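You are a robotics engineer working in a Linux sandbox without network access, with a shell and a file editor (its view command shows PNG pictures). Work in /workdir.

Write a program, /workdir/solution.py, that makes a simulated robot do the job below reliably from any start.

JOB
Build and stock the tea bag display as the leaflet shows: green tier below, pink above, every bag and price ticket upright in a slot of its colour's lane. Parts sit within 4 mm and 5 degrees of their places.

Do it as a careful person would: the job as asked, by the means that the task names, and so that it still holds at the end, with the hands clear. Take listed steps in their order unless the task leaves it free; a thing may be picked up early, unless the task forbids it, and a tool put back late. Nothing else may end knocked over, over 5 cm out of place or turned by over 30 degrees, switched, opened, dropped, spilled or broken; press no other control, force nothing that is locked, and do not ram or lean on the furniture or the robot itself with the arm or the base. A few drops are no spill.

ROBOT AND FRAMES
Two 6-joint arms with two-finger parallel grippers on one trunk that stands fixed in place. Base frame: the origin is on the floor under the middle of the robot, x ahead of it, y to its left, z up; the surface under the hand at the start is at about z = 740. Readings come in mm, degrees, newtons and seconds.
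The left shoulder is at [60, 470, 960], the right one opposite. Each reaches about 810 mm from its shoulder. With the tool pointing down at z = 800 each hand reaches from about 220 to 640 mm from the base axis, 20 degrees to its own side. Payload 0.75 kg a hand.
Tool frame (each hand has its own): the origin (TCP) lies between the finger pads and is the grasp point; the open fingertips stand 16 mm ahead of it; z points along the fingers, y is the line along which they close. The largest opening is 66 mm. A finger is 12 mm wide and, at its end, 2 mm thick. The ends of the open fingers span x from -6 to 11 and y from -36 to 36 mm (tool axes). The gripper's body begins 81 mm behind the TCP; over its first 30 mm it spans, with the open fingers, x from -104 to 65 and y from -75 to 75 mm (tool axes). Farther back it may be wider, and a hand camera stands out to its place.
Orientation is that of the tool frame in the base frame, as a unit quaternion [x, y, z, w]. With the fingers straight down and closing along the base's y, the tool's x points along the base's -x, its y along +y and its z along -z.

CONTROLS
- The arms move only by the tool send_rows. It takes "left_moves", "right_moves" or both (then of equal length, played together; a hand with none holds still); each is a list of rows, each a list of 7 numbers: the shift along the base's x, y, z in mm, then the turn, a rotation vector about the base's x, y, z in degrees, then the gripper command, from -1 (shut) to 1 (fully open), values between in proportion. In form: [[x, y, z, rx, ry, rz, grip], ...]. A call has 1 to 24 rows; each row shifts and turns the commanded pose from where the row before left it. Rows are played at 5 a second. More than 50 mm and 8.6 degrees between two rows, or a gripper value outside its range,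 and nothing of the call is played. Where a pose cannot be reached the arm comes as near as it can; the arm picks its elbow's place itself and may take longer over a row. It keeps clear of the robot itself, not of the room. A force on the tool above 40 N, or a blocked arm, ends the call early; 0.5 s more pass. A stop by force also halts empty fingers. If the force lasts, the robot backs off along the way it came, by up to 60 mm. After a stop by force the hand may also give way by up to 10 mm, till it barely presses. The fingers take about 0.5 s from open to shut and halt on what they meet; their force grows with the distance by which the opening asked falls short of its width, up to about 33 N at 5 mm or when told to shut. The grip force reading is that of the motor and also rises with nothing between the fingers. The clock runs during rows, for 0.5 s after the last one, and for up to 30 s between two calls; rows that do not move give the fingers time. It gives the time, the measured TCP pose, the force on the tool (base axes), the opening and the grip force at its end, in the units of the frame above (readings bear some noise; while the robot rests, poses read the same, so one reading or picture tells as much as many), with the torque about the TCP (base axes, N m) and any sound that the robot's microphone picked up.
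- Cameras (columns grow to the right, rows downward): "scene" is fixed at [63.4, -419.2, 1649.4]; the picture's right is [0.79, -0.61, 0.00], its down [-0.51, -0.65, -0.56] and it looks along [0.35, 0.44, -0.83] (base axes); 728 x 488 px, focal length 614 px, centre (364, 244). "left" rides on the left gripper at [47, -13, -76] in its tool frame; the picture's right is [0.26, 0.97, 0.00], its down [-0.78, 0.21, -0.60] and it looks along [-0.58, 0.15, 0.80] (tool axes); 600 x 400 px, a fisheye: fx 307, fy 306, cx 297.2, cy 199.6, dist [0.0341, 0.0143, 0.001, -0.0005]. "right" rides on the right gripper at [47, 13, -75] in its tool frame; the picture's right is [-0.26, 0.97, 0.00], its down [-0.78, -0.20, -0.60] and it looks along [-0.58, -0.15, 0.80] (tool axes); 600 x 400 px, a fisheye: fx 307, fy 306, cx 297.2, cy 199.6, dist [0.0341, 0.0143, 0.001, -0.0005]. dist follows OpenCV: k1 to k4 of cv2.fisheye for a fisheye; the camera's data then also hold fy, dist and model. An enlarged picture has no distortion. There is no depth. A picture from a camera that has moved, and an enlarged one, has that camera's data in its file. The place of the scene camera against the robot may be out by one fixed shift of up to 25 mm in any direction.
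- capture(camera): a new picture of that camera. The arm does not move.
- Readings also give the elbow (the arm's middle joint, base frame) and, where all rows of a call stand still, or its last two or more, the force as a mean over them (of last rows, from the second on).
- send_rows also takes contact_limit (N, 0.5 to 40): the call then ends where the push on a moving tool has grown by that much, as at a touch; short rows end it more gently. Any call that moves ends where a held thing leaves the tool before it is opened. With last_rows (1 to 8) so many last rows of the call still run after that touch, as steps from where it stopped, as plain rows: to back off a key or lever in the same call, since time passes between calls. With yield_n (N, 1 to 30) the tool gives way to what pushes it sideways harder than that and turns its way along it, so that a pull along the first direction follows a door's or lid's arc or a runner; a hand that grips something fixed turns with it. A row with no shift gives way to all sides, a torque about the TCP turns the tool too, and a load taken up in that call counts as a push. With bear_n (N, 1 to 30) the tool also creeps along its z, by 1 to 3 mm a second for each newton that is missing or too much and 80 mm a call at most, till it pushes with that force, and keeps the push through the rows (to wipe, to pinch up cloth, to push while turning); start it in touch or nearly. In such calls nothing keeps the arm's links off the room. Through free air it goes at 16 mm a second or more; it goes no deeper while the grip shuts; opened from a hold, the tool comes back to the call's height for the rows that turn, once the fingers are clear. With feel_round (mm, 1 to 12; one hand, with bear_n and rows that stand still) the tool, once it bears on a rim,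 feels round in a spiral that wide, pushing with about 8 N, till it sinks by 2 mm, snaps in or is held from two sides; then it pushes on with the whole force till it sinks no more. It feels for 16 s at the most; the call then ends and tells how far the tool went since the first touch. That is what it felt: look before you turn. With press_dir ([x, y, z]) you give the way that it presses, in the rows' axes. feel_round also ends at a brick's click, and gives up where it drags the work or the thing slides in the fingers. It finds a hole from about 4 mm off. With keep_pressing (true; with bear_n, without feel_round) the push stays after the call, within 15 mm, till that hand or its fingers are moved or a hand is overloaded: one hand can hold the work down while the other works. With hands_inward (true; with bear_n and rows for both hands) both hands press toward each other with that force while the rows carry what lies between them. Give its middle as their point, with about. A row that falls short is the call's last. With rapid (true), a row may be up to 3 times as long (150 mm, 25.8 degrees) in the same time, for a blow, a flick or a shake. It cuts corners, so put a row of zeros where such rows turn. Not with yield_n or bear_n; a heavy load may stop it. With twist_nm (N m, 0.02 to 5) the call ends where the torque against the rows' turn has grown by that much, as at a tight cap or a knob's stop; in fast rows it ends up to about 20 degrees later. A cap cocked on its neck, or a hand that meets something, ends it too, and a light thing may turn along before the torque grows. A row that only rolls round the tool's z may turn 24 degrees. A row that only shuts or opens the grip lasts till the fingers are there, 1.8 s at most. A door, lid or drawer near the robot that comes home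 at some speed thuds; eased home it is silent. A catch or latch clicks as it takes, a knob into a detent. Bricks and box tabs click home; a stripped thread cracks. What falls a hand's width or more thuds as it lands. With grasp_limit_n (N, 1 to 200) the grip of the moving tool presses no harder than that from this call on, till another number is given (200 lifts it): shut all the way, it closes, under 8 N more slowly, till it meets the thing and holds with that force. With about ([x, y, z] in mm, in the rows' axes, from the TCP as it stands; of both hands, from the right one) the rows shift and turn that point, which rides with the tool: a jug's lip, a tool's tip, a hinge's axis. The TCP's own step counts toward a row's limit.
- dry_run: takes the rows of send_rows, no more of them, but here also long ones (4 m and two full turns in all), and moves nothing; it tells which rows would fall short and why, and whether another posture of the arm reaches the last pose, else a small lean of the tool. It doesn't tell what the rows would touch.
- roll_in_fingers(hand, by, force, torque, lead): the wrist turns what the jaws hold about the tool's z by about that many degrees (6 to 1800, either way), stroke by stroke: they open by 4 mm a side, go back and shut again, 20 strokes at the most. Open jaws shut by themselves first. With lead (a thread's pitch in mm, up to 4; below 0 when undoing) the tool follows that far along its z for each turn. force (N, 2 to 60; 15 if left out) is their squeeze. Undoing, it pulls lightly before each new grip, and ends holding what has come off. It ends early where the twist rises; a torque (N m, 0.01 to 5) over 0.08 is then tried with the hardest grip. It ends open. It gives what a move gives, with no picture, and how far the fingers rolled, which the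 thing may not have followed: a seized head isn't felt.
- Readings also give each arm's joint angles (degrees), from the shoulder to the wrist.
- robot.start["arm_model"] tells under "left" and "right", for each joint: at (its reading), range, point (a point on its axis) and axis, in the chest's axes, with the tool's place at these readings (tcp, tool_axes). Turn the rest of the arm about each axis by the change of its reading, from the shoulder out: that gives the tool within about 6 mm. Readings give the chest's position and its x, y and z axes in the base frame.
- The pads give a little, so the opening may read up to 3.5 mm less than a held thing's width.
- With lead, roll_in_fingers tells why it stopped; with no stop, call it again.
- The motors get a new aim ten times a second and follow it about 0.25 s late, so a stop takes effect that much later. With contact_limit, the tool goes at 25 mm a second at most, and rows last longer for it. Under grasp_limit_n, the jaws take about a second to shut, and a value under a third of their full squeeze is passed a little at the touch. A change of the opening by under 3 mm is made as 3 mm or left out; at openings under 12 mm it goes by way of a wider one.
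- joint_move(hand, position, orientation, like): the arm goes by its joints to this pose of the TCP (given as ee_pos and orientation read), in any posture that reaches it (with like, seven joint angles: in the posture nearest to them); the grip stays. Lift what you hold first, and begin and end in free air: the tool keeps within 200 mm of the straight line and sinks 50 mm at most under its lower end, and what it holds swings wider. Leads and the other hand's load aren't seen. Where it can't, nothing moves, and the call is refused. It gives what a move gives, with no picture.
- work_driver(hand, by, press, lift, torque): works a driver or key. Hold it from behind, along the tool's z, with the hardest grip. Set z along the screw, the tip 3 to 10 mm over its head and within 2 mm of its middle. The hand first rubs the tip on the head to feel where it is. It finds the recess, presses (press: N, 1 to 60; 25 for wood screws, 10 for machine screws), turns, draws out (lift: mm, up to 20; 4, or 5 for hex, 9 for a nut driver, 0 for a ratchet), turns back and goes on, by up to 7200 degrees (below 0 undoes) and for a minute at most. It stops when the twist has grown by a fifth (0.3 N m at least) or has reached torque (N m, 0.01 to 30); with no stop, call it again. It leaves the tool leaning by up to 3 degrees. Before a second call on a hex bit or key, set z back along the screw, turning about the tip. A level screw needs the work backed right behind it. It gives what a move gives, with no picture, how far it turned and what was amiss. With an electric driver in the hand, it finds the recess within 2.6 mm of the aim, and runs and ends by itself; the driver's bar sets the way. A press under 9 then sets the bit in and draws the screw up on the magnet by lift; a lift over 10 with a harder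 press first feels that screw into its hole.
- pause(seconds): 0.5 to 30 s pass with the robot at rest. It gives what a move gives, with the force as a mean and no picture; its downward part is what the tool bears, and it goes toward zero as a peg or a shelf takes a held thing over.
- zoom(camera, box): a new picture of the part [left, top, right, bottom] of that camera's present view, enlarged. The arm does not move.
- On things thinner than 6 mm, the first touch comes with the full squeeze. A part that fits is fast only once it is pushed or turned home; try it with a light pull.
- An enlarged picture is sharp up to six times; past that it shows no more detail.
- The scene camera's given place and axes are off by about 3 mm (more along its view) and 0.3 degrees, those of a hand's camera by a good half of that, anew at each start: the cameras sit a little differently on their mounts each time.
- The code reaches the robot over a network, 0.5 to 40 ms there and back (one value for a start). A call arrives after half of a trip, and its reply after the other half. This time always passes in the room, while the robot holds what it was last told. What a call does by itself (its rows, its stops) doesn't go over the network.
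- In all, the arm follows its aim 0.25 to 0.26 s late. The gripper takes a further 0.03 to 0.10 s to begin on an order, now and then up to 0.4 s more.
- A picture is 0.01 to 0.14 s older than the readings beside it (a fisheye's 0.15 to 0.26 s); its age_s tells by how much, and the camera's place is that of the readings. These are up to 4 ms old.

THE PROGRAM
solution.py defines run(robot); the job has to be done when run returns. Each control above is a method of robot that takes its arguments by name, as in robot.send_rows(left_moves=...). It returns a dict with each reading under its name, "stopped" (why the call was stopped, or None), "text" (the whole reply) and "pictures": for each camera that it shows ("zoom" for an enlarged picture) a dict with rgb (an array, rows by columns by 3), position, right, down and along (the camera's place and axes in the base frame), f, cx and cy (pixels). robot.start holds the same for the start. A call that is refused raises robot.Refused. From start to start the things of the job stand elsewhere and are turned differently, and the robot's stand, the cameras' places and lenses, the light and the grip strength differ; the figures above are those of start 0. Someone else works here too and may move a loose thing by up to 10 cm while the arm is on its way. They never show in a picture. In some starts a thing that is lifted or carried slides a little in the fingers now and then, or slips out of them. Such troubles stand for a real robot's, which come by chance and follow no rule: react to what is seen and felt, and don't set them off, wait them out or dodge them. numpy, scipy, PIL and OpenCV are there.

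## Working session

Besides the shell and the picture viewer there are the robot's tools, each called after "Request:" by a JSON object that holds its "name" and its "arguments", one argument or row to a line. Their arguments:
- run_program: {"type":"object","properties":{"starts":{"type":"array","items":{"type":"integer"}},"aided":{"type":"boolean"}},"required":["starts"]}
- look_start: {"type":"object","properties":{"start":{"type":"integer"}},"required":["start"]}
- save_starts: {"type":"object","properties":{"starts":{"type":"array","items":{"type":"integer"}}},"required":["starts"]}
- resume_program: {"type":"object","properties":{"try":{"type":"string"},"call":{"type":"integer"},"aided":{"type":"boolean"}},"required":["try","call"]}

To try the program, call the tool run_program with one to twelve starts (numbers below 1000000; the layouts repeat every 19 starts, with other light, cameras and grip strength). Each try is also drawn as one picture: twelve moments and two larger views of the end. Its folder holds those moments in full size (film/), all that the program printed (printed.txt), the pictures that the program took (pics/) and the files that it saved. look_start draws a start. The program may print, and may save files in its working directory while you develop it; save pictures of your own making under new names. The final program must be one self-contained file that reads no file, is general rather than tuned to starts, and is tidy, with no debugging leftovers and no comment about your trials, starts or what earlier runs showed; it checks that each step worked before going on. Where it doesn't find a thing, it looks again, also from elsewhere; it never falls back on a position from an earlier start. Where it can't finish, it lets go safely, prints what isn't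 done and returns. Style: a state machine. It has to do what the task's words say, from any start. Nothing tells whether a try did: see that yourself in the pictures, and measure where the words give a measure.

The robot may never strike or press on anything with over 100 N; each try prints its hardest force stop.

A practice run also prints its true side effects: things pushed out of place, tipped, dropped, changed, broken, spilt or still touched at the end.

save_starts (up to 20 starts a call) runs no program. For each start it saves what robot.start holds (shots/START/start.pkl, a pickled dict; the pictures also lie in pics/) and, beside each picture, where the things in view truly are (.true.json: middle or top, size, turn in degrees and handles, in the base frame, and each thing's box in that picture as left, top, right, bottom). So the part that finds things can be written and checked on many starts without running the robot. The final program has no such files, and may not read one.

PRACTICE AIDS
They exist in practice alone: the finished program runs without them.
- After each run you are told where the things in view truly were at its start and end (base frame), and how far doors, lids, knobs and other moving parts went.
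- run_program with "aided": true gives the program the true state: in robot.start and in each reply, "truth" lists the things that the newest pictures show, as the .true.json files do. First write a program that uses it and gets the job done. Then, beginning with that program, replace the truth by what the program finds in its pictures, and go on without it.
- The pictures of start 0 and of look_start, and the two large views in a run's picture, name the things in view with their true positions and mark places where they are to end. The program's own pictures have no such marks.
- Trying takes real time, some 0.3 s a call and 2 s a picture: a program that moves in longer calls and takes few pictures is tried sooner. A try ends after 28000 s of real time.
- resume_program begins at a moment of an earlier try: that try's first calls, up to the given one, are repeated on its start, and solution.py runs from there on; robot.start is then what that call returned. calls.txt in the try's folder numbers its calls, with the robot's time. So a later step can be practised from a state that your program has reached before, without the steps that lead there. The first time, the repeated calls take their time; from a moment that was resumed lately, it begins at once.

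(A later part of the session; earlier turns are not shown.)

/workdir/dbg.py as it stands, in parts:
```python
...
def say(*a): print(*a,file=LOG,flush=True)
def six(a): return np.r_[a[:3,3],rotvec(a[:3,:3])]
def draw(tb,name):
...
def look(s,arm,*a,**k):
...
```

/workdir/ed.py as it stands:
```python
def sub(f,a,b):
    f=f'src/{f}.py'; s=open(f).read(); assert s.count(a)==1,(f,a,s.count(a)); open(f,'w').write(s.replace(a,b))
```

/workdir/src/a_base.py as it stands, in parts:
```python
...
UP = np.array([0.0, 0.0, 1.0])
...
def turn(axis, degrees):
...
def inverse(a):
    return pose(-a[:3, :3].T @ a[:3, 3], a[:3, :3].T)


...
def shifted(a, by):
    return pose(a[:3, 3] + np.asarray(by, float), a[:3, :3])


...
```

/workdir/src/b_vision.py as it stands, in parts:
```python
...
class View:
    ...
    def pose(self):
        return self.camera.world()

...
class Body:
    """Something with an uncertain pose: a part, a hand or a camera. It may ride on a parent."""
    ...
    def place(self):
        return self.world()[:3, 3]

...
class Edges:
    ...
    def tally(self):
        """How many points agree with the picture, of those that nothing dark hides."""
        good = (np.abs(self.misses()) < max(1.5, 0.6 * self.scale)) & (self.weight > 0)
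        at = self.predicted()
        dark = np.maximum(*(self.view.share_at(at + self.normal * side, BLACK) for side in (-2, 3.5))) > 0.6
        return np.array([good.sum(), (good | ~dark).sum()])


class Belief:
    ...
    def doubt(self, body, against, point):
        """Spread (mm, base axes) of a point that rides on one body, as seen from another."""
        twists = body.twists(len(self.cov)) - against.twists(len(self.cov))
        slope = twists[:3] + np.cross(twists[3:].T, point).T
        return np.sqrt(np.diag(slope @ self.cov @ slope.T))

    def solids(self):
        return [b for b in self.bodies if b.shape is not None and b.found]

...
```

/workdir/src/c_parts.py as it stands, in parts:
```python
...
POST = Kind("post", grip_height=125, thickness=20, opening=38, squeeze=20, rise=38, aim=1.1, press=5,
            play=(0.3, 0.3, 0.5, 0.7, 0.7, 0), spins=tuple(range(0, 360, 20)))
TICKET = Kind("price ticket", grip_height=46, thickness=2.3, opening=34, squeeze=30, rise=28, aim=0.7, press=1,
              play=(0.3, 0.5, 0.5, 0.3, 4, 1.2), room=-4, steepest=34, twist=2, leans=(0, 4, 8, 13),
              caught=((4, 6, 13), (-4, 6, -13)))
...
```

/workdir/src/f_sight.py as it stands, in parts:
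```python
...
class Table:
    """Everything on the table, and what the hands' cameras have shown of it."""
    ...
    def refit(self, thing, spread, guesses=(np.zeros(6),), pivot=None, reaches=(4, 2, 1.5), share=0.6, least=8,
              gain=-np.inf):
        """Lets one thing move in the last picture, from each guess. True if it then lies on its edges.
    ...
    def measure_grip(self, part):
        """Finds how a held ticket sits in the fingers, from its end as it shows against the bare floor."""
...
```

```bash
cd /workdir && sed -n 301,600p src/g_job.py; cat dbg.py exp7.py t_ff.py build.sh
```

```text
            return self.choose
        return self.grasp

    def draw_near(self):
        """Slides an empty tier that is out of reach towards the robot, by the front wall of a slot."""
        part = self.task.part
        things, loose = self.table.things([part]), part.kind is TIER and part.parent is None
        grips = sorted((grip for grip in grips_for(part) if loose and abs(grip.offset) < 20), key=Grip.cost)
        for by, grip, arm in itertools.product((40, 25), grips, (arm for arm in self.arms if arm.load is None)):
            hold, shift = pose((-36.5, 0, 2)) @ grip.in_part(TIER, arm), np.array([-by, 0, 0])
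            path = arm.line(shifted(part.world() @ hold, shift), part.world() @ hold)
            if (path is not None and arm.link.slack(path[-1]) > 2
                    and clearances(arm, path, hand_points(15), things).min() > TIER.room
                    and distances(things, apply(part.world(), hull_points(part)) + shift + UP * 10).min() > 6):
                self.task.arm = arm
                return functools.partial(self.drag, hold, shift)
        raise Trouble(f"the {part} or its place is out of reach")

    def drag(self, hold, shift):
        arm, part = self.task.arm, self.task.part
        arm.set_opening(15)
        self.travel(arm, shifted(part.world() @ hold, UP * 25))
        self.table.look(arm)
        self.confirm(part)
        for above in (20, 0):
            arm.settle(shifted(part.world() @ hold, UP * above), within=1.5)
        arm.shut(10)
        if arm.opening < 1.5:
            raise Trouble(f"the fingers missed the {part}")
        arm.move(shifted(arm.tool(), shift), 5, free=False)
        arm.set_opening(15)
        self.back_off(arm)
        self.table.lose(part)
        return self.search

    def grasp(self):
        arm, part = self.task.arm, self.task.part
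        kind = part.kind
        arm.settle(self.grasp_pose(kind.rise), within=2.5)
        if part.opening < kind.opening:
            self.straddle()
        else:
            arm.settle(self.grasp_pose(), within=1.5)
        arm.shut(kind.squeeze)
        if not arm.holds(part):
            if part.parent is not None:
                self.table.assume_seated(part, part.seat)
            raise Trouble(f"the fingers missed the {part}")
        ideal = self.task.grip.in_part(kind, arm)
        off = inverse(ideal) @ inverse(self.grasp_pose() @ inverse(ideal)) @ arm.tool()
        slip = np.r_[off[:3, 3], rotvec(off[:3, :3])] * (1, 0, 1, 0, 1, 0)
        held = ideal @ pose(slip[:3], from_rotvec(slip[3:]))
        askew = part.fallen or abs(rotvec(part.pose[:3, :3])[0]) > 8
        self.belief.put(part, inverse(held), arm.hand, (0.2, 0.5, 0.5, 0.5, 0.3, 0.3), ideal[:3, 3])
        if askew:
            self.table.doubt_grip(part)
        part.sit_on(None)
        arm.load = part
        self.inspected.discard(self.step)
        return self.check_grip if kind is TIER else self.lift

    def straddle(self):
        """With little room to open, the fingers go over the part's top edge and then draw it upright."""
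        part = self.task.part
        top = UP * part.hull.high[2]
        edge = apply(part.world(), top) - apply(part.stance(), top)
        for above, aside in ((19, 1), (9, 1), (6, 0)):
            self.task.arm.settle(shifted(self.grasp_pose(above), edge * aside), within=0.9)

    def check_grip(self):
        """A tier stands loose, so it may have been moved at the last moment."""
        arm, part = self.task.arm, self.task.part
        self.table.look(arm)
        if self.table.has_moved(part):
            arm.load = None
            self.table.lose(part)
            raise Trouble(f"the {part} is not in the fingers as it should be")
        return self.lift

    def lift(self):
        arm, part = self.task.arm, self.task.part
        arm.move(shifted(arm.tool(), UP * part.kind.rise), 10)
        self.table.look(arm)
        return self.choose if self.task is self.waiting else self.carry

    def carry(self):
        self.travel(self.task.arm, self.hover_pose())
        return self.align

    def offset(self):
        """Where the foot of the held part is, from its seat."""
        return self.task.part.place() - self.task.seat.world()[:3, 3]

    def align(self):
        arm, part, seat = self.task.arm, self.task.part, self.task.seat
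        for _ in range(3):
            self.table.look(arm)
            if seat.holder is not None:
                self.confirm(seat.holder.root())
            off = norm(self.offset()[:2])
            arm.settle(self.seated_pose(seat.depth + 5), part.pose[:3, 3], part.kind.aim if seat.depth else 3)
            if off < 4:
                break
        return self.insert

    def confirm(self, holder):
        if self.table.has_moved(holder):
            self.table.lose(holder)
            self.table.find(holder)
            self.task.setbacks += 1
            raise Trouble(f"the {holder} is not where it was")

    def insert(self):
        arm, part, seat = self.task.arm, self.task.part, self.task.seat
        floor = -part.kind.press
        for _ in range(4):
            before = self.offset()[2]
            aim = max(before - 12, floor)
            arm.move(self.seated_pose(aim, part.kind.twist * (aim == floor)), 5, free=False)
            if aim == floor or before - self.offset()[2] < 3:
                break
        if part.kind is TIER and seat.depth:
            self.table.doubt_grip(part)
            self.table.look(arm)
        feet = [(0, side * part.hull.high[1] * 0.9, 0) for side in (1, -1)]
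        if apply(inverse(seat.world()) @ part.world(), feet)[:, 2].max() > (0.62 * seat.depth or 12):
            return self.unjam
        if floor > 0:
            arm.settle(self.seated_pose(max(floor, self.offset()[2] - 3)), part.pose[:3, 3], part.kind.aim)
        return self.release

    def unjam(self):
        task = self.task
        task.arm.move(self.hover_pose())
        if task.jams + 1 == len(task.part.kind.nudges):
            raise Trouble(f"the {task.part} does not go in")
        task.jams += 1
        self.table.doubt_grip(task.part)
        self.belief.loosen(task.seat.holder or self.table.green, ON_TABLE)
        return self.examine if task.part.kind is TICKET else self.align

    def examine(self):
        """Over the tier a held ticket mirrors the pink and hardly shows; over the floor it does."""
        arm = self.task.arm
        self.travel(arm, shifted(self.rest_pose(arm), (-50, -60 * arm.outward, -60)))
        self.table.view = arm.view()
        self.table.measure_grip(self.task.part)
        return self.carry if self.can_seat() else self.turn_back

    def release(self):
        arm, part, seat = self.task.arm, self.task.part, self.task.seat
        aside = np.clip(self.offset() * (1, 1, 0), -3, 3) * (part.kind is BAG)
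        arm.load = None
        part.sit_on(seat)
        spread = ON_TABLE * 3 if seat.holder is None else np.multiply(part.kind.play, 0.5)
        self.belief.put(part, shifted(seat.place, aside), seat.holder, spread)
        arm.set_opening(seat.opening)
        arm.move(shifted(arm.tool(), UP * part.kind.rise), 12)
        return self.verify

    def verify(self):
        arm, part, seat = self.task.arm, self.task.part, self.task.seat
        self.table.look(arm)
        if self.table.recheck(part):
            self.judge(seat)
        else:
            self.table.lose(part)
        return self.choose

    def judge(self, seat):
        part = seat.part
        part.checked = seat.holds_well() or part.redone >= 6
        part.redone += not part.checked

    def inspect(self, colour, x):
        """Looks over a stocked tier with both hands; what is out of place gets set again."""
        tier = getattr(self.table, colour)
        for arm in sorted(self.arms, key=lambda arm: arm not in self.away):
            places = [tier.world() @ pose((x, arm.outward * y, 180 - TIER.grip_height)) for y in (30, 70, 110)]
            goals = [place @ Grip(tilt, True, 0).in_part(TIER, arm) for place in places for tilt in (28, 36, 44)]
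            for seat in tier.seats if self.viewpoint(arm, goals) else ():
                if seat.filled() and self.table.tally([seat.part])[1] >= 18:
                    if self.table.recheck(seat.part):
                        self.judge(seat)
                    elif not agrees(self.table.tally([seat.part]), 0.25, 0):
                        self.table.lose(seat.part)
        return self.choose

    # ------------------------------------------------------------ states: trouble, and the end

    def recover(self):
        """Finds out what the hands still hold, and goes on from there."""
        reply, task, self.second_leg = self.robot.pause(seconds=1), self.task, None
        for arm in self.arms:
            arm.take(reply)
            if arm.load is not None and not arm.holds(arm.load):
                self.table.lose(arm.load)
                arm.load = None
        if self.waiting and self.waiting.arm.load is None:
            self.waiting = None
        if task is None:
            return self.choose
        self.task = task if task.arm.load else None
        if task.arm.load is None:
            task.arm.set_opening(task.part.opening)
        self.back_off(task.arm)
        if self.task is None or task is self.waiting:
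            return self.choose
        task.setbacks, task.jams = task.setbacks + 1 + (task.jams > 0), 0
        if task.setbacks > 1 and task.origin is not None:
            return self.turn_back
        return self.carry if task.seat.holder is None or task.seat.holder.found else self.give_up

    def turn_back(self):
        """Puts the part back, or a ticket into a spare slot, to look things over and grip it anew."""
        task = self.task
        self.failures.append(replace(task))
        self.inspected.clear()
        tried = [failure for failure in self.failures if failure.part is task.part]
        ways = [(seat, np.eye(4)) for seat in self.stages()[-1] if seat.kind is task.part.kind]
        ways += [(task.origin, task.turns[0])] + [(failure.seat, failure.turns[1]) for failure in tried]
        for seat, turned in sorted(ways, key=lambda way: sum(failure.seat is way[0] for failure in tried)):
            task.seat, task.turns, task.jams = seat, (task.turns[0], turned), 0
            if self.can_seat():
                return self.carry
        return self.give_up

    def give_up(self):
        """Sets down what the hands hold, and takes them away."""
        self.setbacks = max(self.setbacks, self.PATIENCE)
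        for arm in self.arms:
            if arm.load is not None:
                if arm.holds(arm.load):
                    self.set_down(arm)
                part, arm.load = arm.load, None
                self.table.lose(part)
                arm.set_opening(part.kind.opening)
                self.back_off(arm)
        return self.finish

    def set_down(self, arm):
        """Lowers the held part onto the nearest free spot of the table."""
        part = arm.load
        outline, things = apply(part.world(), hull_points(part)), self.table.things(part.family())
        down = TABLE_Z + 1 - outline[:, 2].min()
        shifts = [np.array([x, y, down]) for x in range(-400, 401, 20) for y in range(-500, 501, 20)]
        for shift in sorted(shifts, key=norm):
            goal, points = shifted(arm.tool(), shift), outline + shift + UP * 15
            if (abs(points[:, 0].mean() - self.front.place[0, 3] - 100) < 110
                    and arm.line(shifted(goal, UP * 30), goal) is not None
                    and distances(things, np.vstack([points, apply(goal, hand_points(66))])).min() > 10):
                self.travel(arm, shifted(goal, UP * 30))
                return arm.move(goal, 5, free=False)

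    def finish(self):
        for arm in list(self.away):
            self.rest(arm)

    def report(self):
        names = ("green tier's bags", "posts", "pink tier on the posts", "pink tier's bags", "price tickets")
        counts = [(name, sum(seat.filled() and seat.holds_well(1) for seat in seats), len(seats))
                  for name, seats in zip(names, self.stages())]
        undone = [f"{name} ({done} of {count} in place)" for name, done, count in counts if done < count]
        print("Not done: " + "; ".join(undone) if undone else "The display is built and stocked.")


def run(robot):
    job = Job(robot)
    job.run(job.survey)

# ---- dev instrumentation
import pickle,traceback,time,os,collections
np.set_printoptions(suppress=True,linewidth=220,precision=1)
LOG=open('log.txt','w'); DUMP=dict(looks=[],moves=[]); CUR={'n':0}
def say(*a): print(*a,file=LOG,flush=True)
def six(a): return np.r_[a[:3,3],rotvec(a[:3,:3])]
def draw(tb,name):
    view=tb.view; im=np.clip(view.image*min(200/view.light,1.6),0,255).astype(np.uint8)
    for t in tb.targets(view):
        e=Edges(view,t,tb.belief.solids())
        if not len(e.points): continue
        e.search(1.5)
        for p,w,d in zip(e.predicted(),e.weight,e.misses()):
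            c=(0,255,0) if w and abs(d)<max(1.5,.6*e.scale) else (255,255,0) if w else (0,255,255)
            cv2.circle(im,tuple(np.rint(p*16).astype(int)),12,c,-1,cv2.LINE_AA,4)
    cv2.putText(im,name,(4,14),0,.5,(255,255,255)); cv2.imwrite(f'L{name.split()[0]}.jpg',im[...,::-1],[1,88])
_look=Table.look
def look(s,arm,*a,**k):
    job=CUR['job']; before={b:b.world() for b in s.belief.bodies}; t0=time.process_time(); snap=s.belief.snapshot(); names=[str(b) if isinstance(b,Thing) else b.name for b in s.belief.bodies]
    _look(s,arm,*a,**k); r=collections.defaultdict(lambda:np.zeros(2,int),s.tallies); n=len(DUMP['looks']); tk=job.task
    idx=lambda sn:([(st,None if p is None else s.belief.bodies.index(p)) for st,p in sn[0]],sn[1].astype(np.float32))
    DUMP['looks'].append(dict(call=CUR['n'],side=arm.side,state=CUR['state'],joints=[x.joints for x in job.arms],before=idx(snap),after=idx(s.belief.snapshot()),names=names,found=[b.found for b in s.belief.bodies],mount=arm.mount,gains=arm.gains,opening=arm.opening,part=tk and s.belief.bodies.index(tk.part)))
    txt=f'   look {n} c{CUR["n"]} {time.process_time()-t0:.1f}s hand {gap(before[arm.hand],arm.hand.world())} all {sum(r.values(),np.zeros(2,int))}'
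    bad=[f'{t}{v}' for t,v in r.items() if v[1]>=12 and v[0]<.6*v[1]]
    if tk and CUR['state'] not in('survey',):
        p=tk.part; top=(0,0,p.kind.grip_height)
        txt+=f' part {r[p]} '+(f'inhand {six(inverse(pose(top))@tk.grip.in_part(p.kind,arm)@p.pose@pose(top))} sd {s.belief.doubt(p,arm.hand,p.place())}' if arm.load else f'seat {six(inverse(p.seat.world()@pose(top))@p.world()@pose(top)) if p.seat else six(p.world())}')
    say(txt,'BAD '+' '.join(bad) if bad else ''); draw(s,f'{n:03d} {CUR["state"]} {tk.part if tk else ""}')
    return r
Table.look=look
_loc=Table.locate
def loc(s,h):
    r=_loc(s,h)
    if r: say('   located',h,six(h.pose)[[0,1,5]],[f'{t.colour} {s.tally([t])}' for t in h.family()]); draw(s,f'{len(DUMP["looks"])-1:03d} located')
    return r
Table.locate=loc
_follow=Arm.follow
def follow(s,st,*a,**k):
    q0=s.joints; r=_follow(s,st,*a,**k); goal=s.link.forward(st[-1][-1]); f=CUR['r'][s.side+'_ft_force']
    DUMP['moves'].append(dict(side=s.side,q0=q0,goal=st[-1][-1],q=s.joints,cmd=s.nominal.solve(s.command),sides=s.sides.copy(),free=k.get('free',a[1] if len(a)>1 else True),ok=r,load=s.load and s.load.name,f=f,path=np.vstack(st)))
    say(f'   move c{CUR["n"]} {s.side[0]} by {gap(s.link.forward(q0),goal)[:3]} off {gap(goal,s.pose)} f {np.array(f)} o {s.opening}',s.stopped or '')
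    return r
Arm.follow=follow
class Spy:
    def __init__(s,r): s._r=r; s.start=r.start; s.Refused=r.Refused
    def __getattr__(s,k):
        def call(**a):
            r=getattr(s._r,k)(**a); CUR['n']+=1
            if 'stopped' in r and 'left_ee_pos' in r:
                CUR['r']=r; extra=[l for l in r['text'].split('\n') if not l.startswith(('left','right','chest','time'))]
                if extra or r['stopped']: say('   REPLY',k,extra,r['stopped'])
            if r.get('truth'): DUMP.setdefault('truth',[]).append((CUR['n'],r['truth']))
            return r
        return call
def traced(name):
    f=getattr(Job,name)
    def g(s,*a,**k):
        CUR['state']=name
        if name in('approach','carry','align','recover','inspect','verify','search'): snap(s,name)
        if name=='approach':
            k_=s.task; say(f'TASK {k_.arm.side} {k_.part} from {k_.part.place()} to {k_.seat.world()[:3,3]} {k_.grip} cost {k_.cost:.1f} t={CUR["r"]["time_s"]}')
        elif name not in('choose',): say(' ',name,f'c{CUR["n"]}')
        try: r=f(s,*a,**k)
        except Exception as e: say('!'+repr(e)[:300]); raise
        if name=='grasp': say('   opening',s.task.arm.opening,CUR['r'][s.task.arm.side+'_grip_force'])
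        return r
    g.__name__=name; setattr(Job,name,g)
for n_ in 'survey choose draw_near drag approach grasp check_grip turn_back lift carry align insert release verify finish recover unjam examine inspect search size_up give_up'.split():
    if hasattr(Job,n_): traced(n_)
_mg=Table.measure_grip
def mg(s,part):
    p0=part.pose; t0=time.process_time(); _put=s.belief.put; _n=globals()['norm']; got=[]
    globals()['norm']=lambda v:(got.append(v),_n(v))[1]
    _mg(s,part); globals()['norm']=_n
    say(f'   measure {part} foot change {[g for g in got if len(g)==2][-1]*(2.2,4.5)} {"ADOPTED" if part.pose is not p0 else "kept"} {time.process_time()-t0:.1f}s')
    DUMP['looks'].append(dict(DUMP['looks'][-1],state='examine',call=CUR['n'])); draw(s,f'{len(DUMP["looks"])-1:03d} examine')
Table.measure_grip=mg
_judge=Job.judge
def judge(s,seat):
    _judge(s,seat); p=seat.part; e=seat.errors()
    if not p.checked or p.kind is TICKET or e[0]>2.7: say(f'   judge {p} {six(inverse(seat.world())@p.world())} {s.table.tally([p])} err {e[0]:.1f} {e[1]:.1f}','' if p.checked else 'REDO')
Job.judge=judge
import sys,types,io,zlib,base64
def module():
    m=types.ModuleType(__name__); m.__dict__.update(globals()); sys.modules[__name__]=m
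class Pk(pickle.Pickler):
    def persistent_id(s,o):
        if isinstance(o,Kind): return ('kind',o.name)
        if isinstance(o,Spy): return ('robot',0)
        if isinstance(o,(View,Edges,Shape,types.MethodType)): return ('none',0)
        if isinstance(o,np.ndarray) and o.size>10000: return ('f32',o.astype(np.float32).tobytes(),o.shape)
class Un(pickle.Unpickler):
    def persistent_load(s,k):
        return {x.name:x for x in(BAG,POST,TICKET,TIER)}[k[1]] if k[0]=='kind' else s.robot if k[0]=='robot' else np.frombuffer(k[1],np.float32).reshape(k[2]).astype(float) if k[0]=='f32' else None
def snap(job,name):
    module(); b=io.BytesIO(); Pk(b).dump(job); DUMP.setdefault('snaps',[]).append((CUR['n'],name,zlib.compress(b.getvalue(),1)))
def unsnap(data,robot):
    module(); u=Un(io.BytesIO(zlib.decompress(data))); u.robot=robot; job=u.load(); t=job.table; t0=Table()
    for a,b in zip(t.holders+t.parts+[t.leaflet],t0.holders+t0.parts+[t0.leaflet]):
        a.hull,a.shape,a.marks=b.hull,b.shape,b.marks
        for k,v in b.__dict__.items(): a.__dict__.setdefault(k,v)
        if a.kind in(BAG,TICKET) and a.colour: a.shape=part_shape(a.kind,a.colour)
    return job
def run(robot):
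    t0=time.time(); DUMP['start']={k:v for k,v in robot.start.items()}; spy=Spy(robot)
    if 'RESUME' in globals():
        n,name,data,DUMP['start']=pickle.loads(base64.b64decode(RESUME)); job=unsnap(data,spy); CUR['n']=n; CUR['r']=robot.start
        for k,v in EXTRA.items(): job.__dict__.setdefault(k,v)
        first=lambda:getattr(job,name)
    else: job=Job(spy); first=None
    CUR['job']=job
    try: job.run(first() if first else job.survey)
    except Exception as e:
        say('!'+repr(e)); say('#'+traceback.format_exc().replace('\n','\n#')); print('EXC',CUR['state'],repr(e))
    try:
        if CUR['state']!='finish': robot.pause(seconds=1); robot.capture(camera='scene'); robot.capture(camera=job.task.arm.side)
    except Exception: pass
    for a in job.arms: say(a.side,np.array2string(a.link.errors,precision=2),six(inverse(a.mount)@a.camera.pose),np.array2string(a.extra_lag.ravel(),precision=2))
    say('real',time.time()-t0,'cpu',time.process_time()); pickle.dump(DUMP,open('dump.pkl','wb'))

# ---- experiment: every post is let go once, early in its carry; ends when the posts are in
_rng=np.random.default_rng(); _dropped=set(); _armed=[]
_carry=Job.carry
def carry(s):
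    p=s.task.part
    if p.kind is POST and p not in _dropped: _dropped.add(p); _armed.append(int(_rng.integers(4,9)))
    return _carry(s)
Job.carry=carry
_send=Arm._send
def send(s,rows,**o):
    if _armed and s.load is not None:
        k=_armed.pop(); rows=[list(r) for r in rows][:k+2]; s.grip=0.1
        for r in rows[k-1:]: r[6]=0.1
        say('DROP at row',k)
    return _send(s,rows,**o)
Arm._send=send
_choose=Job.choose
def choose(s):
    if s.front is not None and not s.table.missing() and all(x.filled() for x in s.stages()[1]): return s.finish
    return _choose(s)
Job.choose=choose
_ff=Table.find_fallen
def ff(s,p):
    t0=time.process_time(); r=_ff(s,p); say('   fallen?',r,apply(p.world(),[(0,0,0),(0,0,135)]).ravel() if r else '',f'{time.process_time()-t0:.1f}s')
    if r: draw(s,f'{len(DUMP["looks"])-1:03d} fallen')
    return r
Table.find_fallen=ff
"""replays find_fallen on the looks after each forced drop"""
from replay import *
import re,time
ims=[]
for run in runs(sys.argv[1:]):
    L=open(f'runs/{run}/log.txt').read().split('\n'); D=dump(run); last=0; drops=[]
    for l in L:
        m=re.match(r'   look (\d+)',l)
        if m: last=int(m.group(1))
        if l.startswith('DROP'): drops.append(last+1)
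    for n0 in drops:
        sight=[]; res='none'; t0=time.time(); pi=D['looks'][n0-1]['part']
        for n in range(n0,min(n0+16,len(D['looks']))):
            if D['looks'][n]['state'] not in('search','size_up'): res+=' (ended)'; break
            job,arm,_=load(run,n); seated(job,arm,None); t=job.table; post=job.belief.bodies[pi]
            g=D['looks'][14]['after'][0][0][0]; t.leaflet.pose=pose([l for l in D['looks'] if l['state']=='survey'][-1]['after'][0][0][0][:3,3]+(88,0,0)); t.leaflet.found=True
            t.lose(post); t.sightings=sight
            if t.find_seated(post): res='seated'; break
            ok=t.find_fallen(post); sight=t.sightings
            if ok:
                e=apply(post.pose,[(0,0,0),(0,0,135)]); c=e.mean(0)
                tr=[np.array(x['centre']) for cn,T in D.get('truth',[]) if cn>=D['looks'][n]['call'] for x in (T['things'] if isinstance(T,dict) else T) if 'post' in x['name']][:4]
                tr=min(tr,key=lambda p:norm(p-c)) if tr else c*0
                res=f'{e[0].round()} {e[1].round()} par {t.parallax(post,sight):.0f} '+(f'err {c-tr}' if norm(c-tr)<25 else '')
                ims.append(show(job,[post],1)); break
        print(run,n0,f'+{n-n0}',res,f'{time.time()-t0:.0f}s',flush=True)
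if ims:
    ims+=[ims[0]*0]*(-len(ims)%4); im=np.vstack([np.hstack(ims[i:i+4]) for i in range(0,len(ims),4)]); cv2.imwrite('m.png',cv2.resize(im,None,fx=.66,fy=.66,interpolation=cv2.INTER_AREA)[...,::-1])
#!/bin/bash
# build.sh [extra files]: concatenates src/*.py (+ extras) into solution.py
cd /workdir; cat src/*.py "$@" > solution.py; python3 -m py_compile solution.py && wc -l solution.py
```

```bash
cd /workdir && cat replay.py | head -60; time ./py t_ff.py 037
```

```text
"""rebuilds the belief and the view of one look of a run"""
from dev import *
exec(src())
np.set_printoptions(suppress=True,linewidth=220,precision=2)
def six(a): return np.r_[a[:3,3],rotvec(a[:3,:3])]
class Stub:
    Refused=Exception
    def __init__(s,st): s.start=st
_D={}
def dump(run):
    if run not in _D: _D[run]=pickle.load(open(f'runs/{run}/dump.pkl','rb'))
    return _D[run]
def picfile(run,n):
    fs=sorted((f for f in glob.glob(f'runs/{run}/pics/*.png') if not os.path.basename(f).startswith('000') and ('left' in f or 'right' in f)),key=lambda f:int(os.path.basename(f).split('_')[0]))
    return fs[n]
def load(run,n,when='after'):
    D=dump(run); L=D['looks'][n]; st=D.get('start') or pickle.load(open(f'shots/{int(run.split("start")[1])%19}/start.pkl','rb'))
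    job=Job(Stub(st)); B=job.belief; states,cov=L[when]
    for a,q in zip(job.arms,L['joints']): a.joints=q
    B.restore(([(s,None if p is None else B.bodies[p]) for s,p in states],cov.astype(float)))
    for b,f,name in zip(B.bodies,L['found'],L['names']):
        b.found=f
        if isinstance(b,Thing) and b.kind in (BAG,TICKET) and name.split()[0] in TAGS: b.colour=name.split()[0]; b.shape=part_shape(b.kind,b.colour)
    arm=job.arms[HANDS.index(L['side'])]; arm.mount,arm.gains,arm.opening=L['mount'],L['gains'],L['opening']
    job.table.view=View(loadpic(picfile(run,n)),arm.gains,arm.camera)
    job.table.tallies=collections.defaultdict(lambda:np.zeros(2,int))
    return job,arm,(B.bodies[L['part']] if L['part'] is not None else None)
def show(job,things=None,k=3,box=None,dots=True):
    t=job.table; es=[Edges(t.view,b,job.belief.solids()) for b in (things or t.targets(t.view))]; es=[e for e in es if len(e.points)]
    for e in es: e.search(1.5)
    im=overlay(t.view,es if dots else [],k)
    return im if box is None else im[box[1]*k:box[3]*k,box[0]*k:box[2]*k]
def seated(job,arm,part):
    t=job.table
    for p in t.parts+t.holders:
        p.seat=None
        for s in p.seats: s.part=None
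    for p in t.parts+t.holders:
        if isinstance(p.parent,Thing): p.sit_on(min((s for s in p.parent.seats if s.kind is p.kind),key=lambda s:norm(s.place[:3,3]-p.pose[:3,3])))
    arm.load=part if part is not None and part.parent is arm.hand else None
def runs(args): return sum((sorted(os.path.basename(p) for p in glob.glob(f'runs/{a}*')) for a in args),[])
037_start1 46 +3 [ 552. -389.  750.] [ 553. -257.  778.] par 24 err [-3.46 -7.47  8.15] 3s
037_start1 55 +0 seated 0s
037_start1 62 +0 seated 0s
037_start1 69 +1 [ 609. -430.  780.] [ 742. -443.  762.] par 15 err [-6.09 -7.35  5.14] 1s
037_start174 53 +2 [ 586. -386.  753.] [ 583. -251.  760.] par 14 err [ 1.28 -2.33  0.86] 2s
037_start174 62 +4 [ 586. -386.  749.] [ 578. -253.  774.] par 31 err [-0.73 -3.32  5.34] 4s
037_start2 46 +0 seated 0s
037_start2 53 +0 seated 0s
037_start2 60 +0 seated 0s
037_start2 63 +0 seated 0s
037_start4 52 +2 [ 374. -358.  752.] [ 377. -224.  766.] par 25 err [-2.34  1.    2.99] 2s
037_start4 78 +0 seated 0s
037_start4 85 +6 [ 632. -248.  746.] [ 630. -113.  749.] par 26  7s
037_start5 64 +2 [ 435. -235.  752.] [ 515. -340.  779.] par 20 err [-1.59 -4.7  -1.57] 2s
037_start5 71 +3 [ 528. -250.  745.] [ 398. -234.  777.] par 27 err [-1.83 -2.95 -1.56] 3s
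037_start5 90 +2 [ 532. -507.  751.] [ 531. -376.  784.] par 14  2s
037_start5 110 +3 [ 609. -339.  751.] [ 484. -367.  793.] par 18  3s
037_start7 54 +0 seated 0s
037_start7 57 +0 seated 0s
037_start7 60 +1 [ 487. -259.  738.] [ 469. -146.  809.] par 15 err [ 6.96 -6.52  0.17] 1s
real	0m30.544s
user	0m34.167s
sys	0m0.329s
```

```bash
cd /workdir; cat t_fall.py
```

```text
"""planner test: a post lies somewhere around the stand; bags are in"""
from mock import *
import mock
np.set_printoptions(suppress=True,linewidth=200,precision=1)
for n in map(int,sys.argv[1:]):
    rng=np.random.default_rng(n)
    for rep in range(3):
        bot,job=setup(n); t=job.table; job.lay_out()
        for tier,seat in ((t.green,job.front),(t.pink,job.back)): tier.pose=seat.place; tier.sit_on(seat); tier.checked=True
        bags=[p for p in t.parts if p.kind is BAG]
        for seat in job.stages()[0]:
            p=next(b for b in bags if seat.suits(b) and b.parent in t.stores); t.assume_seated(p,seat); p.checked=True
        job.inspected.add(1); posts=[p for p in t.parts if p.kind is POST]; k=rng.integers(0,4)
        seats=sorted(job.stages()[1],key=lambda s:-s.place[0,3])
        for p,seat in list(zip(posts[1:],seats))[:k]: t.assume_seated(p,seat); p.checked=True
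        p=posts[0]; t.lose(p); p.found=True
        while True:
            c=t.stores[2].place()+np.r_[rng.normal(0,80,2)-(30,0),10]; p.pose=flat_pose(*c,rng.uniform(0,360))@pose(rot=turn('x',90))@pose(-UP*67.5)
            if distances(t.things([p]),apply(p.world(),hull_points(p))+UP*3).min()>0 and c[0]<t.leaflet.place()[0]+40: break
        for a in job.arms: a.jump(a.joints_for(job.rest_pose(a)))
        t0=time.time(); log=[]; state=job.choose; ends=apply(p.world(),[(0,0,0),(0,0,135)])[:,:2].ravel()
        try:
            while state and not all(s.filled() for s in job.stages()[1]):
                if state==job.approach and job.task.part.fallen:
                    q=job.task; log.append(f"{q.arm.side[0]} {q.grip.tilt} o{q.grip.offset} cost {q.cost:.0f} to {q.seat.place[:2,3]}")
                last=state; state=state()
        except Trouble as e: log.append(f'!!! {last.__name__} {e}')
        print(n,k,ends,'stand',t.stores[2].place()[:2],f'{time.time()-t0:.0f}s',*log,flush=True)
```

```bash
cd /workdir && python3 - <<'E'
from ed import sub
sub('f_sight','''        known = self.belief.solids() + [Body("leaflet", self.leaflet.hull, self.leaflet.pose)]
''','''        known = self.belief.solids() + [Body("leaflet", self.leaflet.hull, shifted(self.leaflet.pose, (-25, 0, 0)))]
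''')
sub('f_sight','''    def measure_grip(self, part):
        """Finds how a held ticket''','''    def measure_post(self, part):
        """Finds how a post that was picked up lying sits in the fingers."""
        pivot = UP * part.kind.grip_height
        guesses = [np.r_[pivot - turn("x", swivel) @ pivot, swivel, 0, 0] for swivel in (0, 7, -7, 14, -14)]
        self.refit(part, (0.3, 4, 5, 8, 0.5, 0), guesses, pivot, self.WIDE)

    def measure_ticket(self, part):
        """Finds how a held ticket''')
sub('g_job','''        self.table.look(arm)
        return self.choose if self.task is self.waiting else self.carry
''','''        self.table.look(arm)
        if self.task is self.waiting:
            return self.choose
        return self.examine if part.kind is POST and self.task.origin is None else self.carry
''')
sub('g_job','''        """Over the tier a held ticket mirrors the pink and hardly shows; over the floor it does."""
        arm = self.task.arm
''','''        """Measures how the part sits in the fingers, over the floor, where it shows best."""
        arm, part = self.task.arm, self.task.part
''')
sub('g_job','''        self.table.measure_grip(self.task.part)
''','''        if part.kind is TICKET:
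            self.table.measure_ticket(part)
        else:
            self.table.measure_post(part)
''')
sub('g_job','''        ways += [(task.origin, task.turns[0])] + [(failure.seat, failure.turns[1]) for failure in tried]
''','''        ways += [(task.origin, task.turns[0])] if task.origin else []
        ways += [(failure.seat, failure.turns[1]) for failure in tried]
''')
E
sed -i 's/Table.measure_grip/Table.measure_ticket/' dbg.py
cat >> dbg.py <<'E'
_mp=Table.measure_post
def mp(s,part):
    p0=part.pose; _mp(s,part); top=pose((0,0,125))
    say(f'   measure post change {six(inverse(p0@top)@part.pose@top)} {s.tally([part])} sd {s.belief.doubt(part,part.parent,part.place())}')
    DUMP['looks'].append(dict(DUMP['looks'][-1],state='examine',call=CUR['n'])); draw(s,f'{len(DUMP["looks"])-1:03d} examine')
Table.measure_post=mp
E
./build.sh; awk 'length>120{print FILENAME": "FNR}' src/*.py; ./py t_ff.py 037_start4; ./py mock.py 0 5 | tail -5
```

```text
2104 solution.py
037_start4 52 +2 [ 374. -358.  752.] [ 377. -224.  766.] par 25 err [-2.34  1.    2.99] 2s
037_start4 78 +0 seated 0s
037_start4 85 +6 [ 423. -198.  754.] [ 421. -333.  754.] par 21 err [-2.87  2.4  -1.75] 8s
0 24 45s calls 426 rows 3687 [365.  30.] 
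5 24 40s calls 421 rows 3677 [380.  37.] 
```

```bash
cd /workdir && ./build.sh dbg.py exp7.py
```

```text
2258 solution.py
```

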